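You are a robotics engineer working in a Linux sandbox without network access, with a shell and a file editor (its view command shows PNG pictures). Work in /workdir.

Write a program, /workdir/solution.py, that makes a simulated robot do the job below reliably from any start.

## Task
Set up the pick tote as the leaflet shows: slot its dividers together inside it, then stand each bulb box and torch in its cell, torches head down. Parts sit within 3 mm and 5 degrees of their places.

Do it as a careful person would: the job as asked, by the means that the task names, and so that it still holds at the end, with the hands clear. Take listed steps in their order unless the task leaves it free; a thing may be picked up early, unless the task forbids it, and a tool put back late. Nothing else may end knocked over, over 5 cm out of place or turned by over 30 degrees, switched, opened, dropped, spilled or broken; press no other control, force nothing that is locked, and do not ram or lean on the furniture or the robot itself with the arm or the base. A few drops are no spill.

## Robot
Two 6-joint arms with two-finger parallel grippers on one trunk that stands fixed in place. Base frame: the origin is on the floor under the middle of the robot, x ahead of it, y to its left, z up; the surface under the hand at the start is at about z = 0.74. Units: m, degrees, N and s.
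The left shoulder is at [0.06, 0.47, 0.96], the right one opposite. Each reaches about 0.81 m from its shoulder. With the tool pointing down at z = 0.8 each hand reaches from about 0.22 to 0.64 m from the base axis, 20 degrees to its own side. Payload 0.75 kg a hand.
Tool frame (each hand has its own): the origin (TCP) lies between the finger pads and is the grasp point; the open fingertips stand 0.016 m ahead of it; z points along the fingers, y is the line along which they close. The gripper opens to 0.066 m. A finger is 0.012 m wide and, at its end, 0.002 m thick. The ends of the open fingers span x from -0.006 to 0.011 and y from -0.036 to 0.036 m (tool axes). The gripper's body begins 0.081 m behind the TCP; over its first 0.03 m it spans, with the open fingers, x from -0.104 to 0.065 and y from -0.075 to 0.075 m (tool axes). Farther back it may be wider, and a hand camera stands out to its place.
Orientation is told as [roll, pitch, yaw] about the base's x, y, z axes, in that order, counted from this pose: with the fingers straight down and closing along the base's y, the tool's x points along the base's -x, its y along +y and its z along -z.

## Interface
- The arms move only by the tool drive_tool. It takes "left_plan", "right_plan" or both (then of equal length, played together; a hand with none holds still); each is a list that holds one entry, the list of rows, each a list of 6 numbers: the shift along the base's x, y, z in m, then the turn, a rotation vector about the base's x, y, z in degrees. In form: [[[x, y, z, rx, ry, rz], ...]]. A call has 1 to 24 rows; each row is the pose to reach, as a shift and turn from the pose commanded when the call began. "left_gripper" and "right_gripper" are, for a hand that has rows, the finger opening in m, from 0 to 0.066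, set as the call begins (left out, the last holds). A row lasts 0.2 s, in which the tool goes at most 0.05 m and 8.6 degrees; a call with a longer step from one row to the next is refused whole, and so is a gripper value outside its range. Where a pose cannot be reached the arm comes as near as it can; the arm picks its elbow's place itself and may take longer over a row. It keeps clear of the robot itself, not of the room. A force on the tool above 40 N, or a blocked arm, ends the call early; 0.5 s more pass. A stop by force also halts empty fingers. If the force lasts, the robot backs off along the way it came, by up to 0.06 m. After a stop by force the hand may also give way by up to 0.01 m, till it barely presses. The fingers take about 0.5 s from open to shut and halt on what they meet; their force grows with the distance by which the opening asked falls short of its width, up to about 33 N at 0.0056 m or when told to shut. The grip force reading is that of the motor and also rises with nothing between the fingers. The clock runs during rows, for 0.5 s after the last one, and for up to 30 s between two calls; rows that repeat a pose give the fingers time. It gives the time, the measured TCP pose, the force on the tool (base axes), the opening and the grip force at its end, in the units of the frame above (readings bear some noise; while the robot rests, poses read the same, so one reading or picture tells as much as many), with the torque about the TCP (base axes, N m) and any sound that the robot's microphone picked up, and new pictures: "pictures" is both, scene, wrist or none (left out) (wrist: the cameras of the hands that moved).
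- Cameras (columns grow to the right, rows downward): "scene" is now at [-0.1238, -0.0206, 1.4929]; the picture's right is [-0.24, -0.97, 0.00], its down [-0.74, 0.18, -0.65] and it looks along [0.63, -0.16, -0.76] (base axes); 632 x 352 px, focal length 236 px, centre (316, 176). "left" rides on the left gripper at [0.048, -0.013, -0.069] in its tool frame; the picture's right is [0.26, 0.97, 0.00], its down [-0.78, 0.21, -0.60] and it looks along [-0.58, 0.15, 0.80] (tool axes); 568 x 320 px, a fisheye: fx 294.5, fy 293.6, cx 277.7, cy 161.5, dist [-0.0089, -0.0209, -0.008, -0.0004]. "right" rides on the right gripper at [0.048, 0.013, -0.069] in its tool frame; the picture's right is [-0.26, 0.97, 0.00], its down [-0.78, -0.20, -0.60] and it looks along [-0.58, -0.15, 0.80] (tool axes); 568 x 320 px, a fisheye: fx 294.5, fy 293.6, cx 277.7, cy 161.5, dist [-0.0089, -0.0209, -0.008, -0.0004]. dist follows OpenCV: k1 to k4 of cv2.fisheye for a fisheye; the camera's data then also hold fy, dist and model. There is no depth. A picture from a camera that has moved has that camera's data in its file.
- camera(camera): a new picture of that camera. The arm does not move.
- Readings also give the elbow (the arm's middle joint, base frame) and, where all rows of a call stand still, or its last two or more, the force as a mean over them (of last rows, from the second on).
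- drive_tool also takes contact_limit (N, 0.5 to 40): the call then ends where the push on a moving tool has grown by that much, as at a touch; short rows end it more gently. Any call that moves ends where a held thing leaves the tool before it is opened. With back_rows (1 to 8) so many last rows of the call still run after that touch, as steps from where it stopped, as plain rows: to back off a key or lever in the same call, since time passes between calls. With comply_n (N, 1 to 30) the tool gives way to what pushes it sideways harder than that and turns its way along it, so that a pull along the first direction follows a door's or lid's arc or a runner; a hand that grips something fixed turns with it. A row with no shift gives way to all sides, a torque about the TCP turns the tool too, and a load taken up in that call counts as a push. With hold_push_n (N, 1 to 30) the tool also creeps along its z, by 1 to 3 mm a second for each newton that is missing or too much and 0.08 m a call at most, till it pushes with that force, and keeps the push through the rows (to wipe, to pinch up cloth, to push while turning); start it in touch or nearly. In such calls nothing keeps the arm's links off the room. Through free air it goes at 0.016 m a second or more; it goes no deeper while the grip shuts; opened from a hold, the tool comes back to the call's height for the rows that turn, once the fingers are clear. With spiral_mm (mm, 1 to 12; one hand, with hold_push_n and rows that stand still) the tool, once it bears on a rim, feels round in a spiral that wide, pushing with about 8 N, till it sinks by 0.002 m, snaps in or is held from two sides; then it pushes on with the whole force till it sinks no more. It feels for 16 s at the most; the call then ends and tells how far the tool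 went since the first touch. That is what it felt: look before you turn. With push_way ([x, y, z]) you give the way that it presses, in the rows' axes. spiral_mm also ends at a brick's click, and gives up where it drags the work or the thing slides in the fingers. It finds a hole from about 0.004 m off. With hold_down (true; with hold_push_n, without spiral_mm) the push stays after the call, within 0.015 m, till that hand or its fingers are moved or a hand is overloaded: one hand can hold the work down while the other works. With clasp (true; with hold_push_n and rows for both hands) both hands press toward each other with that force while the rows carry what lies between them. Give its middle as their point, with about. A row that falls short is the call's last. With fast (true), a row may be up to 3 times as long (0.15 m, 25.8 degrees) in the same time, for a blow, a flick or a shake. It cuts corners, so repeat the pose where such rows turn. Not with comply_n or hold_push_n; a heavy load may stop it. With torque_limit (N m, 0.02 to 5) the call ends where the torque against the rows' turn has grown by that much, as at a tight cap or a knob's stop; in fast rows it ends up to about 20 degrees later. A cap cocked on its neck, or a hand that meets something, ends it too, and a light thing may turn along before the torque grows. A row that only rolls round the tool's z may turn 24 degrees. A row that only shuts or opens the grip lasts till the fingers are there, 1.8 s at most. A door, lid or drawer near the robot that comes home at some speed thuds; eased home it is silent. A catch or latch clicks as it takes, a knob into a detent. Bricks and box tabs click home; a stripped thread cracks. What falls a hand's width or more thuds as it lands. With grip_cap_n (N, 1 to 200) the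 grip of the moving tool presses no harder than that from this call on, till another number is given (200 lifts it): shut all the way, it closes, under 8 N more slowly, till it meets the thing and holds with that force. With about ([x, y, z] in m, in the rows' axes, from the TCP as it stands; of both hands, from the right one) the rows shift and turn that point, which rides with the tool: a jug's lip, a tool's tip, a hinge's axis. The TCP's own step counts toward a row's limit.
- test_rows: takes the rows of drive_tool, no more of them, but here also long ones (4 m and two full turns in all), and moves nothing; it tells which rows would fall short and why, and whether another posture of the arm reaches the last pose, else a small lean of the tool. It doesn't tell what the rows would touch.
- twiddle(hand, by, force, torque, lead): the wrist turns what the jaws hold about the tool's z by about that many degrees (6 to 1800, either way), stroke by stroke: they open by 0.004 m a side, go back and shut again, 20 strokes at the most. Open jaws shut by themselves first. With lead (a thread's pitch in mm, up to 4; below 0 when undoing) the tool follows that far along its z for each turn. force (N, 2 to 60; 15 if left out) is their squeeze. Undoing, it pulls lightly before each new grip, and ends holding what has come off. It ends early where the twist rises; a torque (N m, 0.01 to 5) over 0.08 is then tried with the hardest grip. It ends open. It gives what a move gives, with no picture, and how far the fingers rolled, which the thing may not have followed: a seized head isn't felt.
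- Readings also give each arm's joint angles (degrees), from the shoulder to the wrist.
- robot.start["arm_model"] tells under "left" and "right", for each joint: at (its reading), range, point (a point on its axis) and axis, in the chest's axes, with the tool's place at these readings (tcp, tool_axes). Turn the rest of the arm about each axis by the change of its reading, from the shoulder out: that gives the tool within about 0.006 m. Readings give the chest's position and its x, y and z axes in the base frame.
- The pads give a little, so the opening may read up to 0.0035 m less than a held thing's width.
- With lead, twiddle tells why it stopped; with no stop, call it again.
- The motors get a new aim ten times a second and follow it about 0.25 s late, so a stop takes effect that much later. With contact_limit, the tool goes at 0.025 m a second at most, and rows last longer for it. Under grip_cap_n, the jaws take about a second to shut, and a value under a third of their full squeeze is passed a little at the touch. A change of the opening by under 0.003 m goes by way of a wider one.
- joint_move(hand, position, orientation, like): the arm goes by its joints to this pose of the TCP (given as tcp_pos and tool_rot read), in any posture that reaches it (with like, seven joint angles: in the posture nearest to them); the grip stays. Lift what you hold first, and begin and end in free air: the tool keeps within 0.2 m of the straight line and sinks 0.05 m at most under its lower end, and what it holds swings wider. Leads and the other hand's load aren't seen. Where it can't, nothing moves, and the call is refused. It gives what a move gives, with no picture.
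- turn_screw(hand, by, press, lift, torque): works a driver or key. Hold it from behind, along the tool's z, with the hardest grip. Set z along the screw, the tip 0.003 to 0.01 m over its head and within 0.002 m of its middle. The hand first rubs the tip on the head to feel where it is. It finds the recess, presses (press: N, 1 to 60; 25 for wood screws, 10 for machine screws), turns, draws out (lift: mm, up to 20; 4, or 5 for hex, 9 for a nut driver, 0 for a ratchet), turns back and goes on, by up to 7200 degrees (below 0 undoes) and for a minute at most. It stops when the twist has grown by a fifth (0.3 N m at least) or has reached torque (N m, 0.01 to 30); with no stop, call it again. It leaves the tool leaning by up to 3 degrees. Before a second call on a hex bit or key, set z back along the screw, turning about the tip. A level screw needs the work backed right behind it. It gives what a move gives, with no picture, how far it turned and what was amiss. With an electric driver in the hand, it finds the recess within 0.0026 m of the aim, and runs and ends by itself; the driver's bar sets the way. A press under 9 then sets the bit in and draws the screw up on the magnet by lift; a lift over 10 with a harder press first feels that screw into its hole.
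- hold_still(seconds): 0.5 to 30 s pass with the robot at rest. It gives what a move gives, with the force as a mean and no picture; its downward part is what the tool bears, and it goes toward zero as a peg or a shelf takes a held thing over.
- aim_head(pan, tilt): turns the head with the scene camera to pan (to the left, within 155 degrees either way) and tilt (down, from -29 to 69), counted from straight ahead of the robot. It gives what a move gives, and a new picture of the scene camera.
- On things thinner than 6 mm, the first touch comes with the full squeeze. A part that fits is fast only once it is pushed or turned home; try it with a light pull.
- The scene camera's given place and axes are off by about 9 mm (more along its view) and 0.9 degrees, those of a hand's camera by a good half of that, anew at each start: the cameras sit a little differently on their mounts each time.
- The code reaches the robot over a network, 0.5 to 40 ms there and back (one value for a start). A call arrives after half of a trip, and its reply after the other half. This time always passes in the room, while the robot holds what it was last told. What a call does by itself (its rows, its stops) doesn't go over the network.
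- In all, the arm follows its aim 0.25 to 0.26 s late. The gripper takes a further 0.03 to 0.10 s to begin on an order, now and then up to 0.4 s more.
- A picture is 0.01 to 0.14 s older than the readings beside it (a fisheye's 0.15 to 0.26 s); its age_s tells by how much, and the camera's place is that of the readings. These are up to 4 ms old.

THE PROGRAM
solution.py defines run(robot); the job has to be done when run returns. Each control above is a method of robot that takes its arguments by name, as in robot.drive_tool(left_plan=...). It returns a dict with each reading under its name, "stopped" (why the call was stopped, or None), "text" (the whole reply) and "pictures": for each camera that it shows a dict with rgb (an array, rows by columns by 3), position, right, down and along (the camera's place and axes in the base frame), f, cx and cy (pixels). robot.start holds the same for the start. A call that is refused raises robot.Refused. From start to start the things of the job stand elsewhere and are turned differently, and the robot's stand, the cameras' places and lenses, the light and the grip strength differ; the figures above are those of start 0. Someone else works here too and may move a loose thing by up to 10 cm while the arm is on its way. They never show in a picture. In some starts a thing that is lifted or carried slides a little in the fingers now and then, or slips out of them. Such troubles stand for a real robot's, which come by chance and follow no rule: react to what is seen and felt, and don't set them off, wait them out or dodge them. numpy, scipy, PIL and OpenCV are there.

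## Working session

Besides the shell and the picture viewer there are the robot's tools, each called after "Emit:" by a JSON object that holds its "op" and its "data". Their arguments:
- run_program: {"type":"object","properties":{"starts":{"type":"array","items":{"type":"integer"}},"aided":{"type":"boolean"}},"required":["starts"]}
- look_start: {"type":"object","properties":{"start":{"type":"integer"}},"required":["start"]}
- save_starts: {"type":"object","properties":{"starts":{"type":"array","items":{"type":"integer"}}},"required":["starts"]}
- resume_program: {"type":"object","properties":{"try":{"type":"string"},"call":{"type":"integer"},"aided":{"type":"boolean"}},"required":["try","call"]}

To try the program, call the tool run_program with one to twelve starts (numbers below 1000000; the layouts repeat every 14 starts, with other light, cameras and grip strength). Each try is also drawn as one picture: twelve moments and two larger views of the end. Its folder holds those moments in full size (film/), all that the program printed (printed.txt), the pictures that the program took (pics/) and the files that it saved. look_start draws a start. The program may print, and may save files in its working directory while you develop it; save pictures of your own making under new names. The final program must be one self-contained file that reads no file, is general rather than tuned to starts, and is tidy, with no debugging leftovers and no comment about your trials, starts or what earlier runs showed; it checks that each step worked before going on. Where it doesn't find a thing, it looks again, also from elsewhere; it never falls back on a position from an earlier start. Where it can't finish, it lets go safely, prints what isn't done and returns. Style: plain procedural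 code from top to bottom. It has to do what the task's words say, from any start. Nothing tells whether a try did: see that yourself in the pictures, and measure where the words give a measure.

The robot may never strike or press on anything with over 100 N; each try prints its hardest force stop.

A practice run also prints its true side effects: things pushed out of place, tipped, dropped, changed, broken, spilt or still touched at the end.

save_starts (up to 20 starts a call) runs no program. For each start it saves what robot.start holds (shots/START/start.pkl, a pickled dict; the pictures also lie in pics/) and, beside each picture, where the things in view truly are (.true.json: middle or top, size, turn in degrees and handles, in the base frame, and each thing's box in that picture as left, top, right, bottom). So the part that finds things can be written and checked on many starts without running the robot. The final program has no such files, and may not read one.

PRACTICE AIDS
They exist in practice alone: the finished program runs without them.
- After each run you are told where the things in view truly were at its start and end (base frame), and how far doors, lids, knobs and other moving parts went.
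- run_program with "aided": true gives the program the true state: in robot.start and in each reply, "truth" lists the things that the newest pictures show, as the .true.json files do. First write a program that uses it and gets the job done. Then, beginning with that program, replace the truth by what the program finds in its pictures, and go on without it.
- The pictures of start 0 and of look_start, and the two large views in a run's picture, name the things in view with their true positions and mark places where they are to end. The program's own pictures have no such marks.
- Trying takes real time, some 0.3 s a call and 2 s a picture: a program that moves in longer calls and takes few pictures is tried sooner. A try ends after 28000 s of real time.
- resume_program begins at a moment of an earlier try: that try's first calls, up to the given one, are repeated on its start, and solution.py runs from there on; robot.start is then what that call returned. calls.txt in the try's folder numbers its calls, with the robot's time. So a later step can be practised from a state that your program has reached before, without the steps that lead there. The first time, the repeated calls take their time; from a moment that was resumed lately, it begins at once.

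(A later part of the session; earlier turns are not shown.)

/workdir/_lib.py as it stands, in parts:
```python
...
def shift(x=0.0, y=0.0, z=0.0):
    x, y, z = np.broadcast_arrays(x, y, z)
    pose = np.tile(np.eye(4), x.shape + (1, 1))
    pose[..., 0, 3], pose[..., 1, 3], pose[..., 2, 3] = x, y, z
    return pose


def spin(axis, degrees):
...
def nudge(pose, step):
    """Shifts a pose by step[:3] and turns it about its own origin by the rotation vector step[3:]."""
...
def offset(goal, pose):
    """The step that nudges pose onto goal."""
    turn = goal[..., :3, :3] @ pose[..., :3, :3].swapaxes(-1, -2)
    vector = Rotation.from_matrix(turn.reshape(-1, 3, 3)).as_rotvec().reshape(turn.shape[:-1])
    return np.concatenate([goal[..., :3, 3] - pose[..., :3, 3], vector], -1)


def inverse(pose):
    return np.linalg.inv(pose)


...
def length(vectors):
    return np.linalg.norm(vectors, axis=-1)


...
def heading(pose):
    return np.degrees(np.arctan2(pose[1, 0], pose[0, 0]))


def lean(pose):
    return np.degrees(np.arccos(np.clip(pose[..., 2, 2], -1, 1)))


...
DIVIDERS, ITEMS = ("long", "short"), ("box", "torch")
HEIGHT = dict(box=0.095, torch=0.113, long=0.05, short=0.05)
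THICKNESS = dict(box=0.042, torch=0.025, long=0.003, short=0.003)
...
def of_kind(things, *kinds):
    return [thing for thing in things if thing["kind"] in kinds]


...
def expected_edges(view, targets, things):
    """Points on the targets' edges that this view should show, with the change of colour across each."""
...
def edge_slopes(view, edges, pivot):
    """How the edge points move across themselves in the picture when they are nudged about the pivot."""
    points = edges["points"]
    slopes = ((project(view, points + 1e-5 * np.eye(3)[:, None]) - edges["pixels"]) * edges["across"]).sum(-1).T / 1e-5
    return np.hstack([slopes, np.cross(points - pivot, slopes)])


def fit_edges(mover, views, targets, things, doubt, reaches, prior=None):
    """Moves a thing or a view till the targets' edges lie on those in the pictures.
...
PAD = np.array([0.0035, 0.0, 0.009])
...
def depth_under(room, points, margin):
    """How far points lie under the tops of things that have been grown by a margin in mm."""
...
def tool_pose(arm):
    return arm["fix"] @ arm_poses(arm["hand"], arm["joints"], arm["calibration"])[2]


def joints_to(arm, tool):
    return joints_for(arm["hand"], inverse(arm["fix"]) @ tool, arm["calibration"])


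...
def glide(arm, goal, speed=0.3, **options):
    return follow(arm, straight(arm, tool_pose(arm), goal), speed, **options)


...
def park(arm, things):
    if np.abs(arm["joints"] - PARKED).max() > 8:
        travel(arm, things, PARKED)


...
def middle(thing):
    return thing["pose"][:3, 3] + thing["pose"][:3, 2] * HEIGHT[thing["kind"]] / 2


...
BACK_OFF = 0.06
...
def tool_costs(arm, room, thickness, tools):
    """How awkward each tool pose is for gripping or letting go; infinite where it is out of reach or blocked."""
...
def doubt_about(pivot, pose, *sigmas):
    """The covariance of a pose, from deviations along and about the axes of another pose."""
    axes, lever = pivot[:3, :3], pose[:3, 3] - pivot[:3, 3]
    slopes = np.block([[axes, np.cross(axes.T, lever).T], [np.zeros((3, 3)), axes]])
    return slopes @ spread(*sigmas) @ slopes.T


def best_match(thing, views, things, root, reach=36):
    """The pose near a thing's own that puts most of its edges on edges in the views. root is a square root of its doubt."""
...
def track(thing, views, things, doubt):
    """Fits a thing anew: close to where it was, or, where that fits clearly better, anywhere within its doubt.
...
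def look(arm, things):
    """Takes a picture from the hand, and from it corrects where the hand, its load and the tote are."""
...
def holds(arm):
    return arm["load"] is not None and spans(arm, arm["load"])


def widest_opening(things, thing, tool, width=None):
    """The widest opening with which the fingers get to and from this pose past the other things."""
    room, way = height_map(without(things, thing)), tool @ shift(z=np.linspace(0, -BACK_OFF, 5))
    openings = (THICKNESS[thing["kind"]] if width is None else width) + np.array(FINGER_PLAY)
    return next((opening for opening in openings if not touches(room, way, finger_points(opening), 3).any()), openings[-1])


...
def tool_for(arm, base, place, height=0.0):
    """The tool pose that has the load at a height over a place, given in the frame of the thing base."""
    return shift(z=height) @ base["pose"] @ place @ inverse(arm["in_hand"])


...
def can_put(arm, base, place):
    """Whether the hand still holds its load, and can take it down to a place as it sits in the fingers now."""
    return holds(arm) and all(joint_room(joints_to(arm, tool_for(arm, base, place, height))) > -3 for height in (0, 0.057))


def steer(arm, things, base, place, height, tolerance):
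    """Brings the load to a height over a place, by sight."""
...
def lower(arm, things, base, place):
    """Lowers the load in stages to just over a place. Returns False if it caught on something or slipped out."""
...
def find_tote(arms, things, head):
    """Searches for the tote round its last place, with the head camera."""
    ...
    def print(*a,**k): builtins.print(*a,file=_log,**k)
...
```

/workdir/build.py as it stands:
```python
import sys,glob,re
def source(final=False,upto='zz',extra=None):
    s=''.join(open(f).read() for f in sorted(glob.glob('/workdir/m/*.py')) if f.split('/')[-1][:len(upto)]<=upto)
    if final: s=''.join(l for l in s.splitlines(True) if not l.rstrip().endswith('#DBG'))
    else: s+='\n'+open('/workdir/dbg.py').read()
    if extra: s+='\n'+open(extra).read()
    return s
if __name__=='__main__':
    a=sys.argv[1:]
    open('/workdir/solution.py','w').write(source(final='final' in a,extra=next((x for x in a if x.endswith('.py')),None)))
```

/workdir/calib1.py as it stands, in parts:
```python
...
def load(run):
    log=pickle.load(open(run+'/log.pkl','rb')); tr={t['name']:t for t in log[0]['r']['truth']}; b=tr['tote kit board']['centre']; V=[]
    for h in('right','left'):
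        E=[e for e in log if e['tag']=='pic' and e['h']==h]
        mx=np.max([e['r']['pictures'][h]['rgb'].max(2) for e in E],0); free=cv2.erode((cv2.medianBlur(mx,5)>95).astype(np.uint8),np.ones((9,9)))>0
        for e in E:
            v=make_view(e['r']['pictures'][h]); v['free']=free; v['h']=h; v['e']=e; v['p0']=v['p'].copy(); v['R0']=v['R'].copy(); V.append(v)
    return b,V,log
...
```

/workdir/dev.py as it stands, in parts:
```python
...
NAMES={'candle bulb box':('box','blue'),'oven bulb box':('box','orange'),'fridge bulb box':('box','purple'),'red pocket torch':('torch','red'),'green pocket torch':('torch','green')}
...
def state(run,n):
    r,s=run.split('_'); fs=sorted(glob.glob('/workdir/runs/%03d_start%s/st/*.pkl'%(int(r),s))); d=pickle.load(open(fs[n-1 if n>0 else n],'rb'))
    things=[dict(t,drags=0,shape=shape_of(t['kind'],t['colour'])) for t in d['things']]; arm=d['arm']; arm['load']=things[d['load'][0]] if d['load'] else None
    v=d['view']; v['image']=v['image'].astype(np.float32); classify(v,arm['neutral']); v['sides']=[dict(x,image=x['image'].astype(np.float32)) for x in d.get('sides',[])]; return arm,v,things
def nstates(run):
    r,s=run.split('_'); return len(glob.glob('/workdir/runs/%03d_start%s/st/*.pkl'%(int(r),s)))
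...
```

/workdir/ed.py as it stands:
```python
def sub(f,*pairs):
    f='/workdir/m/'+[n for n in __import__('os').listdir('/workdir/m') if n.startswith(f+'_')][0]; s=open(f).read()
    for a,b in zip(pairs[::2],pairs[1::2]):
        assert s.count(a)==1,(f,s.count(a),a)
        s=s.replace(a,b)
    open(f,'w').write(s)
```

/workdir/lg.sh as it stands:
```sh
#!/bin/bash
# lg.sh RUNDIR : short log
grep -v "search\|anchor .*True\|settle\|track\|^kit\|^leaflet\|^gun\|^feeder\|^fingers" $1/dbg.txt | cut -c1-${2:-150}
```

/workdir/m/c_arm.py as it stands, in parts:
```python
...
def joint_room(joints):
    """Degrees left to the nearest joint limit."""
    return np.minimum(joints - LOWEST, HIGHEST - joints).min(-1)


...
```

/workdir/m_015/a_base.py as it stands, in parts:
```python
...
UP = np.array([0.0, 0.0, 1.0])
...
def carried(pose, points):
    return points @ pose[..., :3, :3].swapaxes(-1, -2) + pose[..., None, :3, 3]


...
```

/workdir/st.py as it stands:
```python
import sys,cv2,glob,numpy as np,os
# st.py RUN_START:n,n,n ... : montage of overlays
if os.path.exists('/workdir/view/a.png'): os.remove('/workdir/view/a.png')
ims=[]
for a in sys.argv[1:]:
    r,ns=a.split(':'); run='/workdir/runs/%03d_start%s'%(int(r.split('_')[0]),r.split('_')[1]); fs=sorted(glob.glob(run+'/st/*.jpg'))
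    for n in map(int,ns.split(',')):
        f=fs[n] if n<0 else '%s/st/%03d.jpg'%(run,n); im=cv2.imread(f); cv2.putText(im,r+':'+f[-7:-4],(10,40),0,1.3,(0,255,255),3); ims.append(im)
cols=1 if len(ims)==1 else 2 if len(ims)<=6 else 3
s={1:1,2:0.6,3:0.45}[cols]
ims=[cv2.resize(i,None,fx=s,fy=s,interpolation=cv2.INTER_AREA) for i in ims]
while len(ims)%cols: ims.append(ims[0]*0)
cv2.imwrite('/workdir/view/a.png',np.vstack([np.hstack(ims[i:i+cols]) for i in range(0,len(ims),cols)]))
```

```bash
cd /workdir && for d in runs/016_*; do echo $d $(grep "^   tote" $d/dbg.txt | awk '{split($2,a,"/"); if (a[2]>=60 && a[1]/a[2]<0.6) printf "%d:%s ", NR, $2}' | cut -c1-260); done; cat t33.py; sed -n 1,200p m/b_shapes.py | grep -n "^def \|^[A-Z_, ]* =" 
```

```text
runs/016_start12 15:324/611 16:375/658 128:140/235
runs/016_start17 23:269/535 71:9/94 72:3/73 73:25/89 74:20/93 75:25/74 76:17/60 77:19/76 78:2/75 79:1/64 80:6/76 81:12/95 82:15/102 83:35/125 84:7/125 85:30/221 86:37/201 87:36/131 88:30/130 89:66/248 94:20/81 95:18/91 96:21/78 97:21/88 98:23/81 99:22/90 100:18/81 101:18/88 10
runs/016_start18 23:305/527 105:64/287 106:47/190 107:77/294 108:95/494 109:37/116 111:104/485 112:98/546 113:69/252 114:121/584 115:59/114 116:28/157 117:140/635 118:117/484 119:100/473 120:103/515 121:99/492 122:110/493 123:69/241 124:106/458 125:94/439 126:111/559 127:113/5
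runs/016_start20 15:283/501 23:282/473 37:71/139 66:258/451
runs/016_start21 24:189/345 93:33/69 123:91/295 124:83/150 133:42/77
runs/016_start22 27:359/599
runs/016_start23 22:144/512 23:212/547
runs/016_start24 15:364/650 73:36/62 83:72/125 84:77/129 91:98/174 92:69/146 93:92/161
runs/016_start25 54:81/136
from dev import *
# t33.py run n.. : truth of items near the load / tote
run=sys.argv[1]
for n in map(int,sys.argv[2:]):
    arm,v,T=state(run,n); ld=arm['load']
    print(n,'est',ld and (ld['colour'],(middle(ld)*1e3).round(1),round(lean(ld['pose']),1)),'tote',(T[2]['pose'][:2,3]*1e3).round(1),round(heading(T[2]['pose']),1),'board',(T[1]['pose'][:2,3]*1e3).round(1))
    for t in v.get('truth') or []:
        if ('box' in t['name'] or 'torch' in t['name'] or t['name']=='pick tote') and length(np.array(t['centre'][:2])-(middle(ld)[:2] if ld else tool_pose(arm)[:2,3]))<0.13: print('    ',t['name'],t['centre'],t['yaw'],t['tilt'])
5:COLOURS = dict(tote=(62, 64, 74), board=(135, 140, 138), wood=(150, 95, 22), white=(205, 205, 200),
9:TINT = {name: k for k, name in enumerate(COLOURS)}
10:PALETTE = np.array(list(COLOURS.values()), float)
12:TABLE_Z, BOARD_Z, FLOOR_Z, RIM_Z = 0.74, 0.749, 0.753, 0.805
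13:BOARD_HALF = np.array([0.145, 0.4])
14:PITCH = 0.057
15:STANDS = [("long", -0.1, 0.0), ("short", -0.06, 0.205), ("short", 0.015, 0.205), ("short", 0.09, 0.205)]
16:TOTE_AHEAD = 0.025
17:DIVIDERS, ITEMS = ("long", "short"), ("box", "torch")
18:HEIGHT = dict(box=0.095, torch=0.113, long=0.05, short=0.05)
19:THICKNESS = dict(box=0.042, torch=0.025, long=0.003, short=0.003)
22:def block(x0, x1, y0, y1, z0, z1, colour):
26:def drum(z0, r0, z1, r1, colour, x=0.0, y=0.0):
31:def card(y0, y1, z0, z1, bevel_z, colour):
40:def make_shape(parts, patches=200):
71:def only_patches(shape, keep):
75:def tote_shape():
89:TOTE_FLOOR = make_shape([block(-0.0557, 0.0557, -0.1128, 0.1128, 0, FLOOR_Z - BOARD_Z, "tote")])
92:def board_shape():
99:def table_shape():
105:def long_shape():
111:def short_shape():
116:def box_shape(colour):
125:def torch_shape(colour):
133:def leaflet_shape():
141:def tape_gun_shape():
147:def feeder_shape():
152:FINGER = np.array([(0.0158, -0.0014, 0.0084, 0.0, 0.0019), (-0.015, -0.0123, 0.0146, 0.003, 0.0153),
157:def finger_parts(opening, sections=FINGER):
162:def make_thing(kind, shape, pose, colour=None):
166:def without(things, *left_out):
170:def of_kind(things, *kinds):
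174:def inside(things, points, depth):
183:def entries(planes, origin, rays):
191:def cast(things, origin, rays):
```

```bash
cd /workdir && ./lg.sh runs/016_start18 170 | awk '/look 100 /{p=1} p' | head -70; grep -c . runs/016_start18/dbg.txt
```

```text
  look 100 right t=752 [  41.   49.   36.    8.  102. -137.] w 0.0660
   tote 360/434 [ 0.3 -0.4  0.   0.   0.  -0. ]
DONE something was moved False misfit 9.00
The short divider: something was moved.
PLAN short divider [ 0.47 -0.08  0.81] lean 0 right cost 0.5 tilt 31 slant -0.01 None
  look 101 right t=756 [  56.   24.   88.  -30.   54. -107.] w 0.0660
   tote 467/561 [ 0.2 -0.5  0.1  0.  -0.  -0.1]
DONE something was moved False misfit 9.00
The short divider: something was moved.
PLAN short divider [ 0.47 -0.08  0.81] lean 0 right cost 0.5 tilt 31 slant 0.01 None
  look 102 right t=766 [ 57.  23.  89. -30.  55.  73.] w 0.0660
   tote 311/348 [ 0.2 -0.5  0.   0.  -0.  -0. ]
DONE something was moved False misfit 9.00
The short divider: something was moved.
  look 103 right t=776 [38. 46. 46.  3. 68. -2.] w 0.0660
   tote 184/239 [ 0.4 -0.5  0.   0.   0.   0.1]
  look 104 left t=791 [-43.  65.  22.   2.  78.  72.] w 0.0660
   tote 212/295 [ 0.4 -0.5  0.   0.  -0.  -0. ]
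PLAN short divider [ 0.47 -0.08  0.81] lean 0 right cost 0.5 tilt 31 slant 0.01 None
  look 105 right t=807 [ 56.  24.  87. -30.  55.  72.] w 0.0660
   anchor right blur 2.6 [(117, 401)] [-0.1   0.03  0.03  0.01 -0.11 -0.01] False
   tote 64/287 [ 0.2 -0.7 -0.  -0.  -0.   0.3]
DONE something was moved False misfit 9.00
The short divider: something was moved.
  look 106 right t=817 [38. 46. 45.  3. 70. -2.] w 0.0660
   anchor right blur 2.6 [(151, 315)] [-0.03 -0.01  0.34  0.09 -0.11  0.07] False
   tote 47/190 [ 0.5  0.2  0.   0.  -0.   0.2]
  look 107 right t=823 [  30.   50.   39.   16.   69. -111.] w 0.0660
   anchor right blur 2.6 [(143, 397)] [-0.06  0.05 -0.07  0.01  0.02 -0.03] False
   tote 77/294 [ 0.1 -0.   0.   0.   0.   0.6]
PLAN short divider [ 0.47 -0.08  0.81] lean 0 right cost 0.7 tilt 0 slant -0.01 None
  look 108 right t=828 [  44.   40.   53.    3.   89. -135.] w 0.0660
   anchor right blur 2.6 [(237, 733)] [ 0.03 -0.18 -0.18 -0.03  0.04 -0.05] False
   tote 95/494 [-0.1 -0.   0.   0.  -0.   0.5]
DONE something was moved False misfit 9.00
The short divider: something was moved.
  look 109 right t=842 [ 27.  26.  82.   2.  41. -49.] w 0.0660
   anchor right blur 2.6 [(37, 147)] [-0.11  0.04  0.19  0.04 -0.01  0.01] False
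   tote 37/116 [ 0.7 -0.6  0.   0.   0.   0.4]
  look 110 right t=848 [ 38.  54.  31. -15.  84.  58.] w 0.0660
   tote 0/0 [ 0.4 -0.5  0.   0.  -0.  -0. ]
PLAN short divider [ 0.47 -0.08  0.81] lean 0 right cost 0.7 tilt 0 slant 0.01 None
  look 111 right t=852 [44. 41. 50.  3. 89. 44.] w 0.0660
   anchor right blur 2.6 [(171, 692)] [-0.12  0.1   0.    0.05 -0.11  0.02] False
   tote 104/485 [-0.  -0.6  0.   0.  -0.   0.6]
DONE something was moved False misfit 9.00
The short divider: something was moved.
PLAN short divider [ 0.47 -0.08  0.81] lean 0 right cost 0.7 tilt 0 slant -0.01 None
  look 112 right t=861 [  43.   41.   50.    3.   90. -136.] w 0.0660
   anchor right blur 2.6 [(258, 815)] [ 0.15 -0.19 -0.08  0.02  0.07 -0.09] False
   tote 98/546 [-0.1 -0.4  0.   0.  -0.   0.4]
DONE something was moved False misfit 9.00
The short divider: something was moved.
PLAN short divider [ 0.47 -0.08  0.81] lean 0 right cost 0.7 tilt 23 slant 0.01 None
  look 113 right t=870 [ 48.  32.  70. -17.  63.  55.] w 0.0660
   anchor right blur 2.6 [(108, 309)] [ 0.14  0.08  0.12  0.04 -0.14  0.03] False
   tote 69/252 [ 0.4 -0.8  0.  -0.   0.   0.4]
DONE something was moved False misfit 9.00
The short divider: something was moved.
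PLAN short divider [ 0.47 -0.08  0.81] lean 0 right cost 0.7 tilt 23 slant -0.01 None
  look 114 right t=879 [  54.   25.   83.  -20.   60. -117.] w 0.0660
   anchor right blur 2.6 [(274, 865)] [ 0.03  0.06  0.32  0.07 -0.02 -0.04] False
   tote 121/584 [ 0.  -0.8  0.   0.  -0.   0.4]
DONE something was moved False misfit 9.00
The short divider: something was moved.
  look 115 right t=893 [35. 35. 66. 15. 50. 25.] w 0.0660
   tote 59/114 [ 0.7 -0.5  0.  -0.   0.   0.5]
  look 116 right t=898 [ 51.  58.  24. -24.  93. 101.] w 0.0660
   anchor right blur 2.6 [(102, 333)] [ 0.26  0.12  0.44 -0.07 -0.11 -0.11] False
   tote 28/157 [ 1.  -0.4 -0.   0.   0.   0.6]
962
```

```bash
cd /workdir && export OMP_NUM_THREADS=1 && python3 st.py 16_18:102,104,105,108 && cat > t34.py <<'E'
from dev import *
run=sys.argv[1]
for n in map(int,sys.argv[2:]):
    arm,v,T=state(run,n)
    print(n,'est tote',(T[2]['pose'][:2,3]*1e3).round(1),round(heading(T[2]['pose']),1),[(t['name'],t['centre'],t['yaw'],t['tilt']) for t in v.get('truth') or [] if t['name'] in('pick tote','tote kit board')])
E
python3 t34.py 16_18 102 104 105 108 140
```

```text
102 est tote [468.4 -26.4] -0.7 [('pick tote', [0.465, -0.03, 0.777], -90.0, 0), ('tote kit board', [0.443, -0.03, 0.751], -90.0, 0)]
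104 est tote [468.6 -26.4] -0.5 [('pick tote', [0.465, -0.03, 0.777], -90.0, 0), ('tote kit board', [0.443, -0.03, 0.751], -90.0, 0)]
105 est tote [468.6 -26.4] -0.6 [('pick tote', [0.461, -0.02, 0.777], -87.0, 0), ('tote kit board', [0.443, -0.03, 0.751], -90.0, 0)]
108 est tote [468.6 -26.4] -0.6 [('pick tote', [0.461, -0.02, 0.777], -87.0, 0), ('tote kit board', [0.443, -0.03, 0.751], -90.0, 0)]Traceback (most recent call last):
  File "/workdir/t34.py", line 4, in <module>
    arm,v,T=state(run,n)
            ~~~~~^^^^^^^
  File "/workdir/dev.py", line 53, in state
    r,s=run.split('_'); fs=sorted(glob.glob('/workdir/runs/%03d_start%s/st/*.pkl'%(int(r),s))); d=pickle.load(open(fs[n-1 if n>0 else n],'rb'))
                                                                                                                   ~~^^^^^^^^^^^^^^^^^^^
IndexError: list index out of range
```

View /workdir/view/a.png

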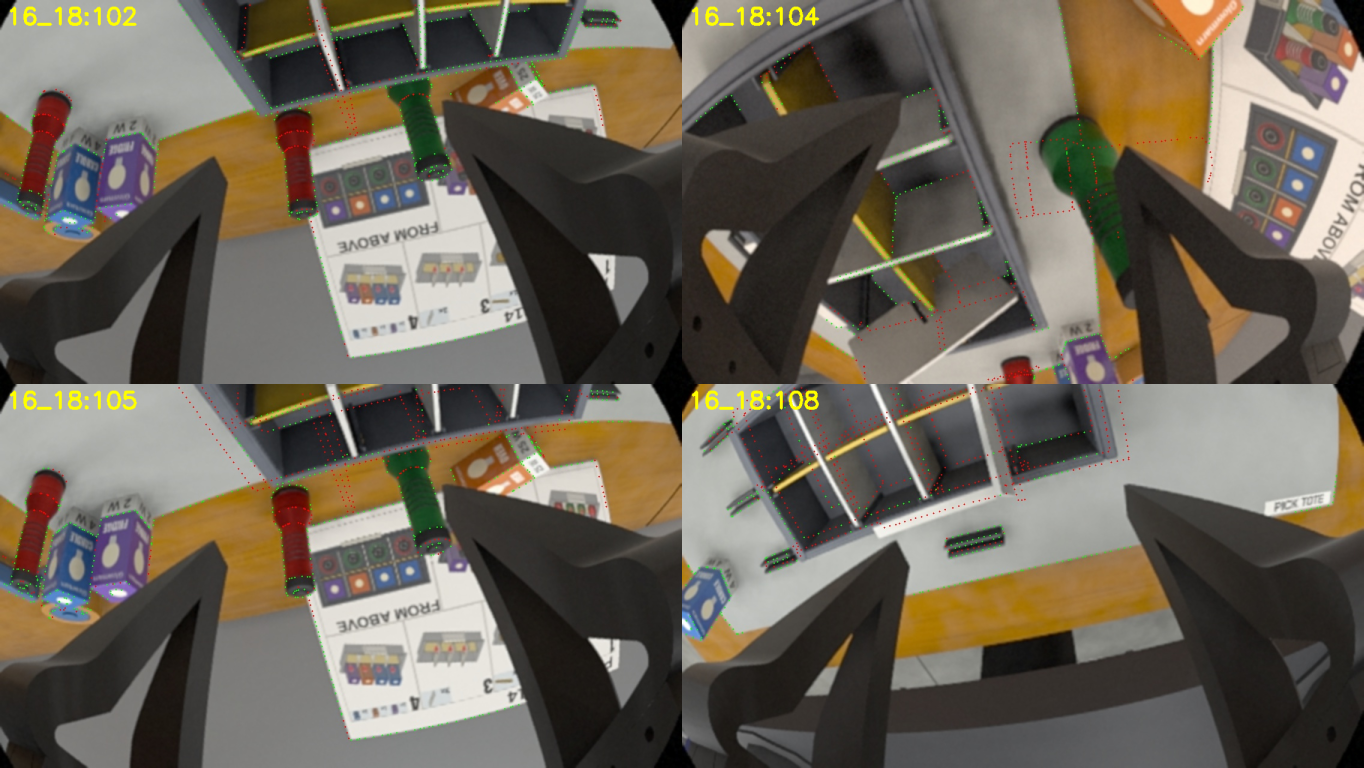

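```bash
cd /workdir && cat ed.py && cat > e1.py <<'E'
from ed import sub
sub('j','''def best_match(thing, views, things, root, reach=36):
    """The pose near a thing's own that puts most of its edges on edges in the views. root is a square root of its doubt."""
    edges = [expected_edges(view, [thing], things) for view in views]
''','''def best_match(mover, views, targets, things, root, reach=36):
    """The pose near that of a thing or a view that puts most edges of the targets on edges in the views.

    root is a square root of the mover's doubt.
    """
    edges = [expected_edges(view, targets, things) for view in views]
''',
'''    slopes = np.vstack([edge_slopes(view, e, thing["pose"][:3, 3]) for view, e in zip(views, edges)]) @ root
''','''    slopes = np.vstack([edge_slopes(view, e, mover["pose"][:3, 3]) for view, e in zip(views, edges)]) @ root
''',
'''        return thing["pose"]
    for width, jitter''','''        return mover["pose"]
    for width, jitter''',
'''    return nudge(thing["pose"], root @ steps[0])
''','''    return nudge(mover["pose"], root @ steps[0] * (-1 if "image" in mover else 1))
''',
'best_match(thing, views, things, root)','best_match(thing, views, [thing], things, root)',
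'''def follow_tote(view, things, play=1.0, reaches=(5, 3, 2)):
    """The tote stands loose, so it is measured anew in every view. Returns False if it is clearly not where it was."""
    tote, seen = of_kind(things, "tote")[0], dict(view)
    targets = [tote] + [thing for thing in of_kind(things, *DIVIDERS) if thing["placed"]]
    doubt = doubt_about(tote["pose"], view["pose"], 1.2 * play, 1.2 * play, 0.2, 0.05, 0.05, 0.6 * play)
    agree, expected, _ = fit_edges(seen, [seen], targets, things, doubt, reaches)
''','''def follow_tote(view, things, play=1.0, reaches=(5, 3, 2)):
    """The tote stands loose, so it is measured anew in every view. Returns False if it is clearly not near where it was."""
    tote, seen, pushed = of_kind(things, "tote")[0], dict(view), dict(view)
    targets = [tote] + [thing for thing in of_kind(things, *DIVIDERS) if thing["placed"]]
    doubt = doubt_about(tote["pose"], view["pose"], 1.2 * play, 1.2 * play, 0.2, 0.05, 0.05, 0.6 * play)
    agree, expected, _ = fit_edges(seen, [seen], targets, things, doubt, reaches)
    if expected >= 60 and agree < 0.55 * expected:
        doubt = doubt_about(tote["pose"], view["pose"], 10, 10, 0.5, 0.1, 0.1, 4)
        for _ in range(2):
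            pushed["pose"] = best_match(pushed, [pushed], targets, things, np.linalg.cholesky(doubt), 60)
        wide = fit_edges(pushed, [pushed], targets, things, doubt, (5, 3, 2))
        print("   wide %d/%d" % wide[:2], "%d/%d" % (agree, expected))  #DBG
        if wide[0] > max(40, 0.55 * wide[1], 1.4 * agree):
            seen, (agree, expected, _) = pushed, wide
''',
'''    agree, expected, _ = \\
    fit_edges(thing, [view] + sides, [thing], things, doubt_about(pads, thing["pose"], 0.4, 0.3, 0.5, 0.3, 0.8, 0.8), (7, 4, 2, 2))
    print("      both %d/%d" % (agree, expected), (offset(thing["pose"], flat) * U).round(1))  #DBG
''','''    fit_edges(thing, [view] + sides, [thing], things, doubt_about(pads, thing["pose"], 0.4, 0.3, 0.5, 0.3, 0.8, 0.8), (7, 4, 2, 2))
    print("      both", (offset(thing["pose"], flat) * U).round(1))  #DBG


def track_item(arm, view, things):
    """A held box or torch may slide between the fingers, and swing far about them if it is knocked."""
    thing, pads = arm["load"], tool_pose(arm) @ shift(*PAD)
    start, fits = thing["pose"], []
    for swing in (0, -14, 14, -28, 28, -42, 42):
        thing["pose"] = pads @ spin("y", swing) @ inverse(pads) @ start
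        share = track(thing, [view], things, doubt_about(pads, thing["pose"], 2.5, 0.6, 3, 1, 4, 1))
        if swing == 0 and (share is None or share > 0.4):
            return
        fits.append((0.45 if swing == 0 else share or 0, thing["pose"]))
    print("      swings", np.array([fit[0] for fit in fits]))  #DBG
    thing["pose"] = max(fits, key=lambda fit: fit[0])[1]
''',
'''            track(load, [view], things, doubt_about(tool_pose(arm) @ shift(*PAD), load["pose"], 2.5, 0.6, 3, 1, 4, 1))
''','''            track_item(arm, view, things)
''')
E
python3 e1.py && cat > t35.py <<'E'
from dev import *
# t35.py run n.. : wide tote search offline
run=sys.argv[1]
for n in map(int,sys.argv[2:]):
    arm,v,T=state(run,n); t0=time.time()
    tr=[t for t in v['truth'] if t['name']=='pick tote']; bd=[t for t in v['truth'] if t['name']=='tote kit board']
    r=L.follow_tote(v,T)
    print(n,r,'est',((T[2]['pose']-T[1]['pose'])[:2,3]*1e3).round(1),round(heading(T[2]['pose'])-heading(T[1]['pose']),1),'true',tr and bd and ((np.array(tr[0]['centre'])-bd[0]['centre'])[:2]*1e3-[-3,0],tr[0]['yaw']+90),'%.1fs'%(time.time()-t0))
E
export OMP_NUM_THREADS=1; python3 t35.py 16_18 105 106 107 108 109 113 116 | grep -v "^   tote"; python3 t35.py 16_17 71 72 73 76 85 86 89 94 | grep -v "^   tote"; python3 t35.py 16_23 22 23| grep -v "^   tote";  python3 t35.py 16_21 93 123| grep -v "^   tote"
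```

```text
def sub(f,*pairs):
    f='/workdir/m/'+[n for n in __import__('os').listdir('/workdir/m') if n.startswith(f+'_')][0]; s=open(f).read()
    for a,b in zip(pairs[::2],pairs[1::2]):
        assert s.count(a)==1,(f,s.count(a),a)
        s=s.replace(a,b)
    open(f,'w').write(s)
   wide 222/263 64/285
105 True est [20.9  9.1] 3.1 true (array([21., 10.]), 3.0) 0.1s
   wide 137/173 48/190
106 True est [21.3  8.6] 3.1 true (array([21., 10.]), 3.0) 0.1s
   wide 214/295 77/283
107 True est [21.1  8.9] 3.0 true (array([21., 10.]), 3.0) 0.2s
   wide 380/498 98/497
108 True est [21.1  9.2] 3.0 true (array([21., 10.]), 3.0) 0.2s
   wide 98/148 37/116
109 True est [21.5  9. ] 3.1 true (array([21., 10.]), 3.0) 0.1s
   wide 228/264 68/248
113 True est [21.   8.8] 3.1 true (array([21., 10.]), 3.0) 0.1s
   wide 104/146 28/157
116 True est [21.   9.4] 3.1 true (array([21., 10.]), 3.0) 0.1s
   wide 52/74 11/97
71 True est [25.8 -7.7] -1.6 true (array([28., -8.]), -1.0) 0.1s
   wide 51/63 4/73
72 True est [25.8 -6. ] -1.3 true (array([28., -9.]), -1.0) 0.1s
   wide 49/84 23/92
73 True est [25.3 -7.9] -1.3 true (array([28., -9.]), -1.0) 0.1s
76 True est [25.4 -0.1] 0.0 true (array([ 28., -11.]), -1.0) 0.0s
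   wide 76/215 32/219
85 False est [25.4 -0.1] 0.0 true (array([ 27., -27.]), -1.0) 0.3s
   wide 70/225 34/200
86 False est [25.4 -0.1] 0.0 true (array([ 27., -27.]), -1.0) 0.3s
   wide 189/237 68/235
89 True est [ 27.7 -26.1] -1.1 true (array([ 27., -27.]), -1.0) 0.3s
   wide 85/151 18/83
94 True est [ 27.2 -25.6] -1.5 true (array([ 27., -27.]), -1.0) 0.2s
   wide 329/511 139/507
22 True est [28.1 -1. ] 0.4 true (array([27.,  0.]), 0.0) 0.4s
   wide 346/583 212/552
23 True est [28.1  1.1] -0.2 true (array([28.,  1.]), 0.0) 0.4s
   wide 40/72 37/70
93 True est [24.7  0.3] 0.0 true [] 0.2s
   wide 221/296 94/297
123 True est [23.4  1.9] 0.4 true (array([26.,  0.]), 0.0) 0.2s
```

```bash
cd /workdir && cat > t36.py <<'E'
from dev import *
import io,contextlib
# t36.py runs : held items, tracked vs truth
for run in sys.argv[1:]:
  for n in range(1,nstates(run)+1):
    r,s=run.split('_'); d=pickle.load(open('runs/%03d_start%s/st/%03d.pkl'%(int(r),s,n),'rb'))
    if not d['load'] or d['things'][d['load'][0]]['kind'] not in ITEMS: continue
    arm,v,T=state(run,n); ld=arm['load']
    if not L.holds(arm): continue
    p0=ld['pose']; b=io.StringIO(); t0=time.time()
    with contextlib.redirect_stdout(b): L.track_item(arm,v,T)
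    tr=[t for t in v.get('truth') or [] if NAMES.get(t['name'],(0,0))[1]==ld['colour']]
    tr=min(tr,key=lambda t:length(t['centre']-middle(ld))) if tr else None
    o=b.getvalue()
    if 'swings' in o or (tr and abs(tr['tilt']-lean(ld['pose']))>3): print(run,n,ld['colour'],'lean %.0f -> %.0f true %s'%(lean(p0),lean(ld['pose']),tr and tr['tilt']),o.split('\n')[0][12:28],[l for l in o.split('\n') if 'swings' in l],'%.1fs'%(time.time()-t0))
E
export OMP_NUM_THREADS=1; (python3 t36.py 16_17 16_12 16_20 > o1.txt &  python3 t36.py 16_21 16_24 16_25 16_23 > o2.txt; wait); cat o1.txt o2.txt | cut -c1-150
```

```text
16_17 71 blue lean 1 -> 6 true 30 blue 18/230 [ 0. [] 0.4s
16_17 72 blue lean 0 -> 0 true 24 blue 100/214 [-0 [] 0.3s
16_17 73 blue lean 1 -> 0 true 23 blue 93/210 [-0. [] 0.3s
16_17 74 blue lean 3 -> 31 true 33 blue 38/219 [ 0. ['      swings [0.45 0.24 0.4  0.21 0.78 0.2  0.75]'] 1.7s
16_17 75 blue lean 0 -> 0 true 27 blue 85/214 [-0. [] 0.2s
16_17 76 blue lean 0 -> 0 true 27 blue 95/217 [ 0. [] 0.3s
16_17 77 blue lean 3 -> 5 true 36 blue 11/211 [-0. [] 0.3s
16_17 78 blue lean 0 -> 40 true 40 blue 91/229 [ 0. ['      swings [0.45 0.37 0.48 0.35 0.74 0.2  0.77]'] 1.5s
16_17 79 blue lean 0 -> 0 true 40 blue 96/216 [-0. [] 0.4s
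16_17 80 blue lean 2 -> 9 true 46 blue 43/203 [-0. [] 0.4s
16_17 81 blue lean 1 -> 54 true 57 blue 90/238 [ 0. ['      swings [0.45 0.36 0.43 0.41 0.43 0.42 0.72]'] 2.2s
16_17 82 blue lean 0 -> 1 true 56 blue 86/226 [ 0. [] 0.4s
16_17 83 blue lean 1 -> 2 true 77 blue 70/150 [-0. [] 0.4s
16_17 84 blue lean 1 -> 0 true 75 blue 103/215 [-0 [] 0.4s
16_17 85 blue lean 0 -> 0 true 74 blue 103/228 [-0 [] 0.4s
16_17 86 blue lean 0 -> 0 true 75 blue 105/236 [ 0 [] 0.4s
16_17 87 blue lean 1 -> 12 true 75 blue 74/236 [ 0. ['      swings [0.45 0.53 0.36 0.38 0.27 0.31 0.53]'] 2.5s
16_17 88 blue lean 0 -> 54 true 76 blue 73/239 [-0. ['      swings [0.45 0.41 0.33 0.48 0.39 0.3  0.61]'] 3.1s
16_17 193 green lean 0 -> 28 true 0 green 105/318 [  ['      swings [0.45 0.49 0.37 0.6  0.36 0.49 0.41]'] 4.6s
16_17 194 green lean 0 -> 28 true 1 green 98/310 [ 0 ['      swings [0.45 0.51 0.29 0.53 0.37 0.44 0.39]'] 4.6s
16_17 196 green lean 0 -> 30 true 2 green 80/324 [ 0 ['      swings [0.45 0.44 0.28 0.55 0.37 0.49 0.35]'] 4.3s
16_17 205 green lean 0 -> 22 true 0 green 89/324 [ 0 ['      swings [0.45 0.53 0.33 0.44 0.39 0.33 0.34]'] 4.1s
16_17 206 green lean 0 -> 25 true 2 green 107/325 [- ['      swings [0.45 0.59 0.37 0.57 0.47 0.3  0.36]'] 4.6s
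16_17 226 orange lean 0 -> 7 true 28 orange 33/370 [- [] 0.5s
```

```bash
cd /workdir && export OMP_NUM_THREADS=1 && python3 st.py 16_17:72,193,225,226 && ./lg.sh runs/016_start17 150 | awk '/look 221 /{p=1} p' | head -40
```

```text
  look 221 left t=1633 [-39.  23.  81. -28.  53.  57.] w 0.0658
   tote 77/104 [  3.6 -26.4   0.   -0.   -0.   -1.5]
CHECK long divider False misfit 0.12
CHECK short divider False misfit 0.17
CHECK short divider False misfit 0.28
CHECK short divider False misfit 0.04
CHECK blue bulb box False misfit 0.20
CHECK orange bulb box False misfit 2.32
CHECK purple bulb box False misfit 1.58
CHECK red torch False misfit 0.22
CHECK green torch False misfit 0.30
CHECK green torch False misfit 0.40
CHECK red torch False misfit 0.33
CHECK blue bulb box False misfit 0.14
PLAN orange bulb box [ 0.49 -0.06  0.75] lean 0 right cost 2.1 tilt 11 slant -0.00 None
  look 222 right t=1652 [ 37.  43.  49.  12.  81. -50.] w 0.0658
   tote 125/161 [  3.7 -26.5   0.1   0.    0.   -1.3]
  look 223 right t=1656 [ 37.  43.  54.  12.  77. -51.] w 0.0487
   tote 104/143 [  3.7 -26.5   0.1   0.    0.   -1.3]
   gripped 0.0409 33.5 [ 0.4  0.5  0.4  0.2 -0.   0.1]
  look 224 right t=1668 [ 38.  51.  24.  12. 101. -46.] w 0.0409
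   tote 52/63 [  3.6 -26.3   0.   -0.    0.   -1.2]
  look 225 right t=1678 [ 37.  54.  24.  13. 107. -46.] w 0.0409
   tote 74/96 [  3.6 -26.3   0.   -0.    0.   -1.2]
  look 226 right t=1692 [ 38.  46.  49.  12.  78. -51.] w 0.0409
   tote 33/46 [  3.6 -26.6   0.   -0.    0.   -1.3]
    steer [ -6.5 -14.7   2.5 -15.6   0.2   0.4] 17.0
  look 227 right t=1704 [ 32.  39.  66.  29.  62. -64.] w 0.0409
   tote 30/33 [  3.5 -26.7   0.    0.   -0.   -1.4]
    steer [ -0.1 -17.2   2.5 -12.3   0.3  -0.1] 17.7
  look 228 right t=1710 [ 29.  36.  76.  47.  55. -81.] w 0.0409
   tote 11/12 [  3.8 -26.4   0.    0.    0.   -1.3]
    steer [-2.4 -0.6 -0.3 -0.4  0.2  0.2] 2.5
  look 229 right t=1714 [ 28.  38.  77.  48.  53. -83.] w 0.0409
   tote 45/56 [  3.6 -26.7   0.   -0.    0.   -1.3]
    lowered 0.04 [ 1.7 -3.9 -1.2 -0.3 -0.1 -0.3] [-0.5, -0.8, 2.3]
  look 230 right t=1718 [ 29.  41.  78.  51.  50. -87.] w 0.0409
   anchor right blur 2.5 [(18, 25)] [-0.07  0.07  0.17 -0.01 -0.03 -0.02] False
   tote 12/18 [  3.9 -26.9  -0.    0.   -0.   -1.3]
    lowered 0.0035 [ 0.  -0.2  1.  -0.2 -0.1  0.1] [-1.7, -1.3, 3.3]
```

View /workdir/view/a.png

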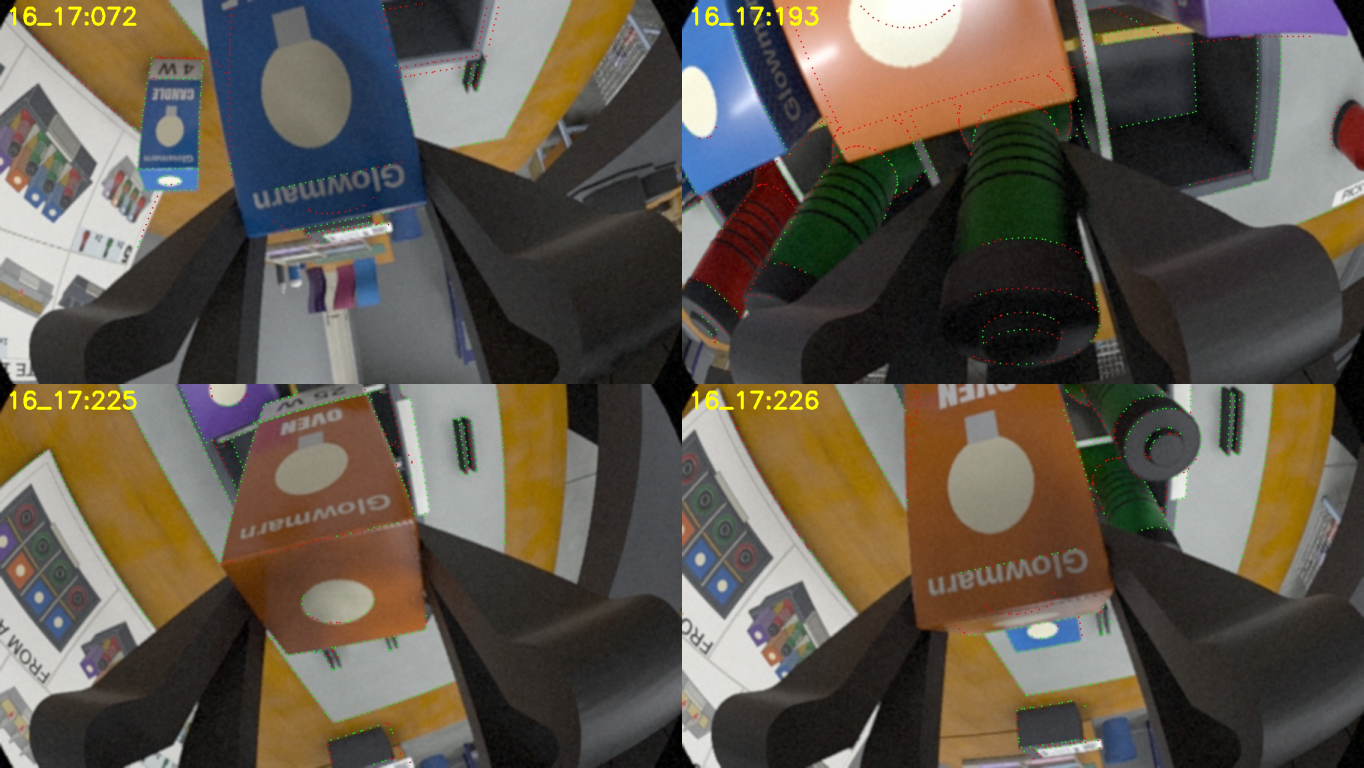

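```bash
cd /workdir && cat > e1.py <<'E'
from ed import sub
sub('j','''        if swing == 0 and (share is None or share > 0.4):
            return
        fits.append((0.45 if swing == 0 else share or 0, thing["pose"]))
''','''        if swing == 0 and (share is None or share > 0.55):
            return
        fits.append((0.66 if swing == 0 else share or 0, thing["pose"]))
''',
'''    view["shows_tote"] = follow_tote(view, things)
''','''    arm["lost_tote"] = not follow_tote(view, things)
''',
'''        glide(arm, tool @ shift(z=-back), 0.25, **{fingers: widest_opening(things, thing, tool, width)})
        if back == BACK_OFF:
            views.append(look(arm, things))
''','''        opening = {fingers: widest_opening(things, thing, tool, width)}
        if back == BACK_OFF:
            come_down(arm, tool @ shift(z=-back), **opening)
            views.append(look(arm, things))
        else:
            glide(arm, tool @ shift(z=-back), 0.25, **opening)
''',
'''    return holds(arm) and all(joint_room(joints_to(arm, tool_for(arm, base, place, height))) > -3 for height in (0, 0.057))
''','''    return (holds(arm) and not (arm["lost_tote"] and base["kind"] == "tote")
            and all(joint_room(joints_to(arm, tool_for(arm, base, place, height))) > -3 for height in (0, 0.057)))
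''',
'''    glide(arm, tool_for(arm, base, place, 0.057), 0.25)
    steer(''','''    come_down(arm, tool_for(arm, base, place, 0.057))
    steer(''',
'''    if not look(arm, things)["shows_tote"] and base["kind"] == "tote":
        return "the tote was moved"
    if not any(can_put(arm, base, place) and lower(arm, things, base, place) for _ in range(4)):
        return "it doesn't go in" if can_put(arm, base, place) else "its place is out of reach" if holds(arm) else "it slipped out"
''','''    look(arm, things)
    if not any(can_put(arm, base, place) and lower(arm, things, base, place) for _ in range(4)):
        return ("it doesn't go in" if can_put(arm, base, place) else "it slipped out" if not holds(arm)
                else "the tote was moved" if arm["lost_tote"] else "its place is out of reach")
''')
sub('f','other=None, watched=False,','other=None, watched=False, lost_tote=False,',
'''def settle(arm''','''def come_down(arm, goal, **options):
    """Goes to a tool pose from straight above it, or from as high above it as the arm reaches."""
    above = shift(z=np.linspace(max(tool_pose(arm)[2, 3] - goal[2, 3], 0), 0, 16)) @ goal
    top = above[min((joint_room(joints_to(arm, above)) < -3).nonzero()[0].max(initial=-1) + 1, len(above) - 1)]
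    if length(offset(top, tool_pose(arm))[:2]) > 0.012:
        glide(arm, top, 0.25, **options)
    return glide(arm, goal, 0.25, **options)


def settle(arm''')
sub('i','''def tool_costs(arm, room, thickness, tools):
    """How awkward each tool pose is for gripping or letting go; infinite where it is out of reach or blocked."""
    stages = np.stack([tools, tools @ shift(z=-BACK_OFF), shift(z=BACK_OFF) @ tools])
''','''def tool_costs(arm, room, thickness, tools, lift=BACK_OFF):
    """How awkward each tool pose is for gripping or letting go; infinite where it is out of reach or blocked."""
    stages = np.stack([tools, tools @ shift(z=-BACK_OFF), shift(z=lift) @ tools])
''',
'''    if len(node):
        costs[node, turn, grip] = tool_costs(arm, room, THICKNESS[kind] + abs(skew) / 3000, turned[node, turn] @ grips[grip])
''','''    if len(node):
        axes = carried(poses, np.outer((0, 0.5, 1), HEIGHT[kind] * UP))
        past_neighbours = np.clip(depth_under(room, axes, 45).max(1) - 0.045 + 0.008, BACK_OFF, 0.12)
        costs[node, turn, grip] = tool_costs(arm, room, THICKNESS[kind] + abs(skew) / 3000, turned[node, turn] @ grips[grip],
                                             past_neighbours[node])
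''')
sub('k','''            before = base["pose"]
            find_tote([arm], things, head)
''','''            before = base["pose"]
            park(arm, things)
            find_tote([arm], things, head)
''')
E
python3 e1.py; grep -n "def shift" -A12 m/a_base.py; grep -n "def joint_room" -A6 m/c_arm.py; grep -n "LOWEST" m/c_arm.py; cat t10.py
```

```text
20:def shift(x=0.0, y=0.0, z=0.0):
21-    x, y, z = np.broadcast_arrays(x, y, z)
22-    pose = np.tile(np.eye(4), x.shape + (1, 1))
23-    pose[..., 0, 3], pose[..., 1, 3], pose[..., 2, 3] = x, y, z
24-    return pose
25-
26-
27-def spin(axis, degrees):
28-    angle = np.radians(degrees)
29-    pose = np.tile(np.eye(4), np.shape(angle) + (1, 1))
30-    i, j = {"x": (1, 2), "y": (2, 0), "z": (0, 1)}[axis]
31-    pose[..., i, i] = pose[..., j, j] = np.cos(angle)
32-    pose[..., j, i] = np.sin(angle)
48:def joint_room(joints):
49-    """Degrees left to the nearest joint limit."""
50-    return np.minimum(joints - LOWEST, HIGHEST - joints).min(-1)
51-
52-
53-def read_tool(hand, reply):
54-    pose = shift(*reply[hand + "_tcp_pos"])
10:LOWEST = np.array([-170, -95, 24, -150, 12, -168])
50:    return np.minimum(joints - LOWEST, HIGHEST - joints).min(-1)
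from dev import *
for s in map(int,sys.argv[1:]):
    K=found_things(s); log=pickle.load(open(f'runs/011_start{s}/log.pkl','rb')); arms=[log[h] for h in HANDS]; t=time.time(); out=[]
    for kind in ('long','short','box','torch'):
        for _ in range(12):
            w=[k for k in of_kind(K,kind) if not k['placed']]
            if not w: break
            p=next_move(arms,K,w)
            if p is None: out.append('!!%s stuck'%[x['colour'] for x in w]); break
            if p['way'] is not None:
                th=p['thing']; out.append('DRAG %s %s %s %.1f tilt %d'%(th['colour'],p['arm']['hand'],p['way'],p['cost'],180-lean(th['pose']@p['grip']))); th['pose']=shift(*p['way'])@th['pose']; th['drags']+=1; continue
            th=p['thing']; sk=abs((th['pose']@p['grip'])[2,1]); a=dict(p['arm'],load=th,in_hand=inverse(p['grip'])); P,fin,_=plan_put(a,K,p)
            (p['cost']>1.5 or not fin) and out.append('%s%s%s %.1f %d>%d%s'%('~' if sk>0.15 else '',th['colour'][:2],a['hand'][0].upper(),p['cost'],180-lean(th['pose']@p['grip']),180-lean(P@p['grip']),'' if fin else '(%s)'%('lie' if lean(P)>45 else 'st')))
            th['pose']=P; th['placed']=fin
    print(s,'%.0fs'%(time.time()-t),' | '.join(out),flush=True)
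```

```bash
cd /workdir && export OMP_NUM_THREADS=1; python3 -c "import dev"; (python3 t10.py 0 1 2 3 4 5 6 > o1.txt 2>&1 & sleep 2; python3 t10.py 7 8 9 10 11 12 13 > o2.txt 2>&1; wait); cat o1.txt o2.txt | cut -c1-400
```

```text
Traceback (most recent call last):
  File "/workdir/t10.py", line 3, in <module>
    K=found_things(s); log=pickle.load(open(f'runs/011_start{s}/log.pkl','rb')); arms=[log[h] for h in HANDS]; t=time.time(); out=[]
  File "/workdir/dev.py", line 45, in found_things
    k=pickle.load(open(f'/workdir/view/k{s}.pkl','rb')); K=make_kit(k[1][2]); SH=dict(leaflet=leaflet_shape,gun=tape_gun_shape,feeder=feeder_shape)
                  ~~~~^^^^^^^^^^^^^^^^^^^^^^^^^^^^^^^^
FileNotFoundError: [Errno 2] No such file or directory: '/workdir/view/k0.pkl'
Traceback (most recent call last):
  File "/workdir/t10.py", line 3, in <module>
    K=found_things(s); log=pickle.load(open(f'runs/011_start{s}/log.pkl','rb')); arms=[log[h] for h in HANDS]; t=time.time(); out=[]
  File "/workdir/dev.py", line 45, in found_things
    k=pickle.load(open(f'/workdir/view/k{s}.pkl','rb')); K=make_kit(k[1][2]); SH=dict(leaflet=leaflet_shape,gun=tape_gun_shape,feeder=feeder_shape)
                  ~~~~^^^^^^^^^^^^^^^^^^^^^^^^^^^^^^^^
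FileNotFoundError: [Errno 2] No such file or directory: '/workdir/view/k7.pkl'
```

```bash
cd /workdir && ls view | head -30; ls runs/011_start*/log.pkl | wc -l; cat t8.py; df -h . | tail -1
```

```text
a.png
b.png
c.png
f.png
k14.pkl
k15.pkl
k16.pkl
k17.pkl
k18.pkl
k20.pkl
k21.pkl
k22.pkl
k23.pkl
k24.pkl
k25.pkl
m0.png
m1.png
m2.png
m3.png
o14.txt
o15.txt
o16.txt
o17.txt
o18.txt
o20.txt
o21.txt
o22.txt
o23.txt
o24.txt
o25.txt
11
from dev import *
for s in map(int,sys.argv[1:]):
    log,K,V=survey(s); t=time.time()
    with contextlib.redirect_stdout(open(f'view/o{s}.txt','w')):
        K+=find_surroundings(V[0],K); items=make_items(); find_items(items,V,K)
    print(s,'%.0fs'%(time.time()-t),' | '.join(compare(s,K,items)))
    pickle.dump([(k['kind'],k['colour'],k['pose']) for k in K],open(f'view/k{s}.pkl','wb'))
/dev/vda        252G  5.7G   76G   7% /
```

```bash
cd /workdir && export OMP_NUM_THREADS=1; (python3 t10.py 14 15 16 17 18 20 > o1.txt 2>&1 & sleep 2; python3 t10.py 21 22 23 24 25 > o2.txt 2>&1; wait); cat o1.txt o2.txt | cut -c1-400
```

```text
14 32s whL 1.9 16>16(st) | whR 1.7 32>32 | orL 1.9 0>0(st)
15 30s orL 1.7 54>54 | grR 3.9 25>7(lie)
16 27s blR 2.7 28>59(st)
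17 31s whL 1.8 0>0(st) | puR 4.9 19>11(lie) | orL 1.8 54>54 | puR 1.7 48>42 | grR 4.0 31>32(lie) | ~reR 1.7 32>59
18 29s whL 1.8 0>0(st) | orL 4.5 35>36(lie)
20 50s whR 2.2 32>32 | DRAG blue left [0.  0.1 0. ] 9.1 tilt 50 | ~blL 6.3 26>26(lie) | orL 2.1 0>0(st) | reR 3.9 20>20(lie)
21 39s whL 2.0 24>24(st) | blR 3.8 12>11(lie) | orL 3.5 0>0(lie) | grR 3.9 26>7(lie) | reR 1.6 21>72
22 38s whL 1.8 0>0(st) | orL 1.7 54>54 | reR 3.8 20>19(lie)
23 40s whR 1.8 32>32 | puR 4.0 12>11(lie) | blR 3.7 24>24(lie) | orL 1.8 0>0(st)
24 36s grR 3.9 31>31(lie)
25 36s whR 1.5 32>32 | orL 6.1 34>10(lie) | puR 2.4 31>71
```

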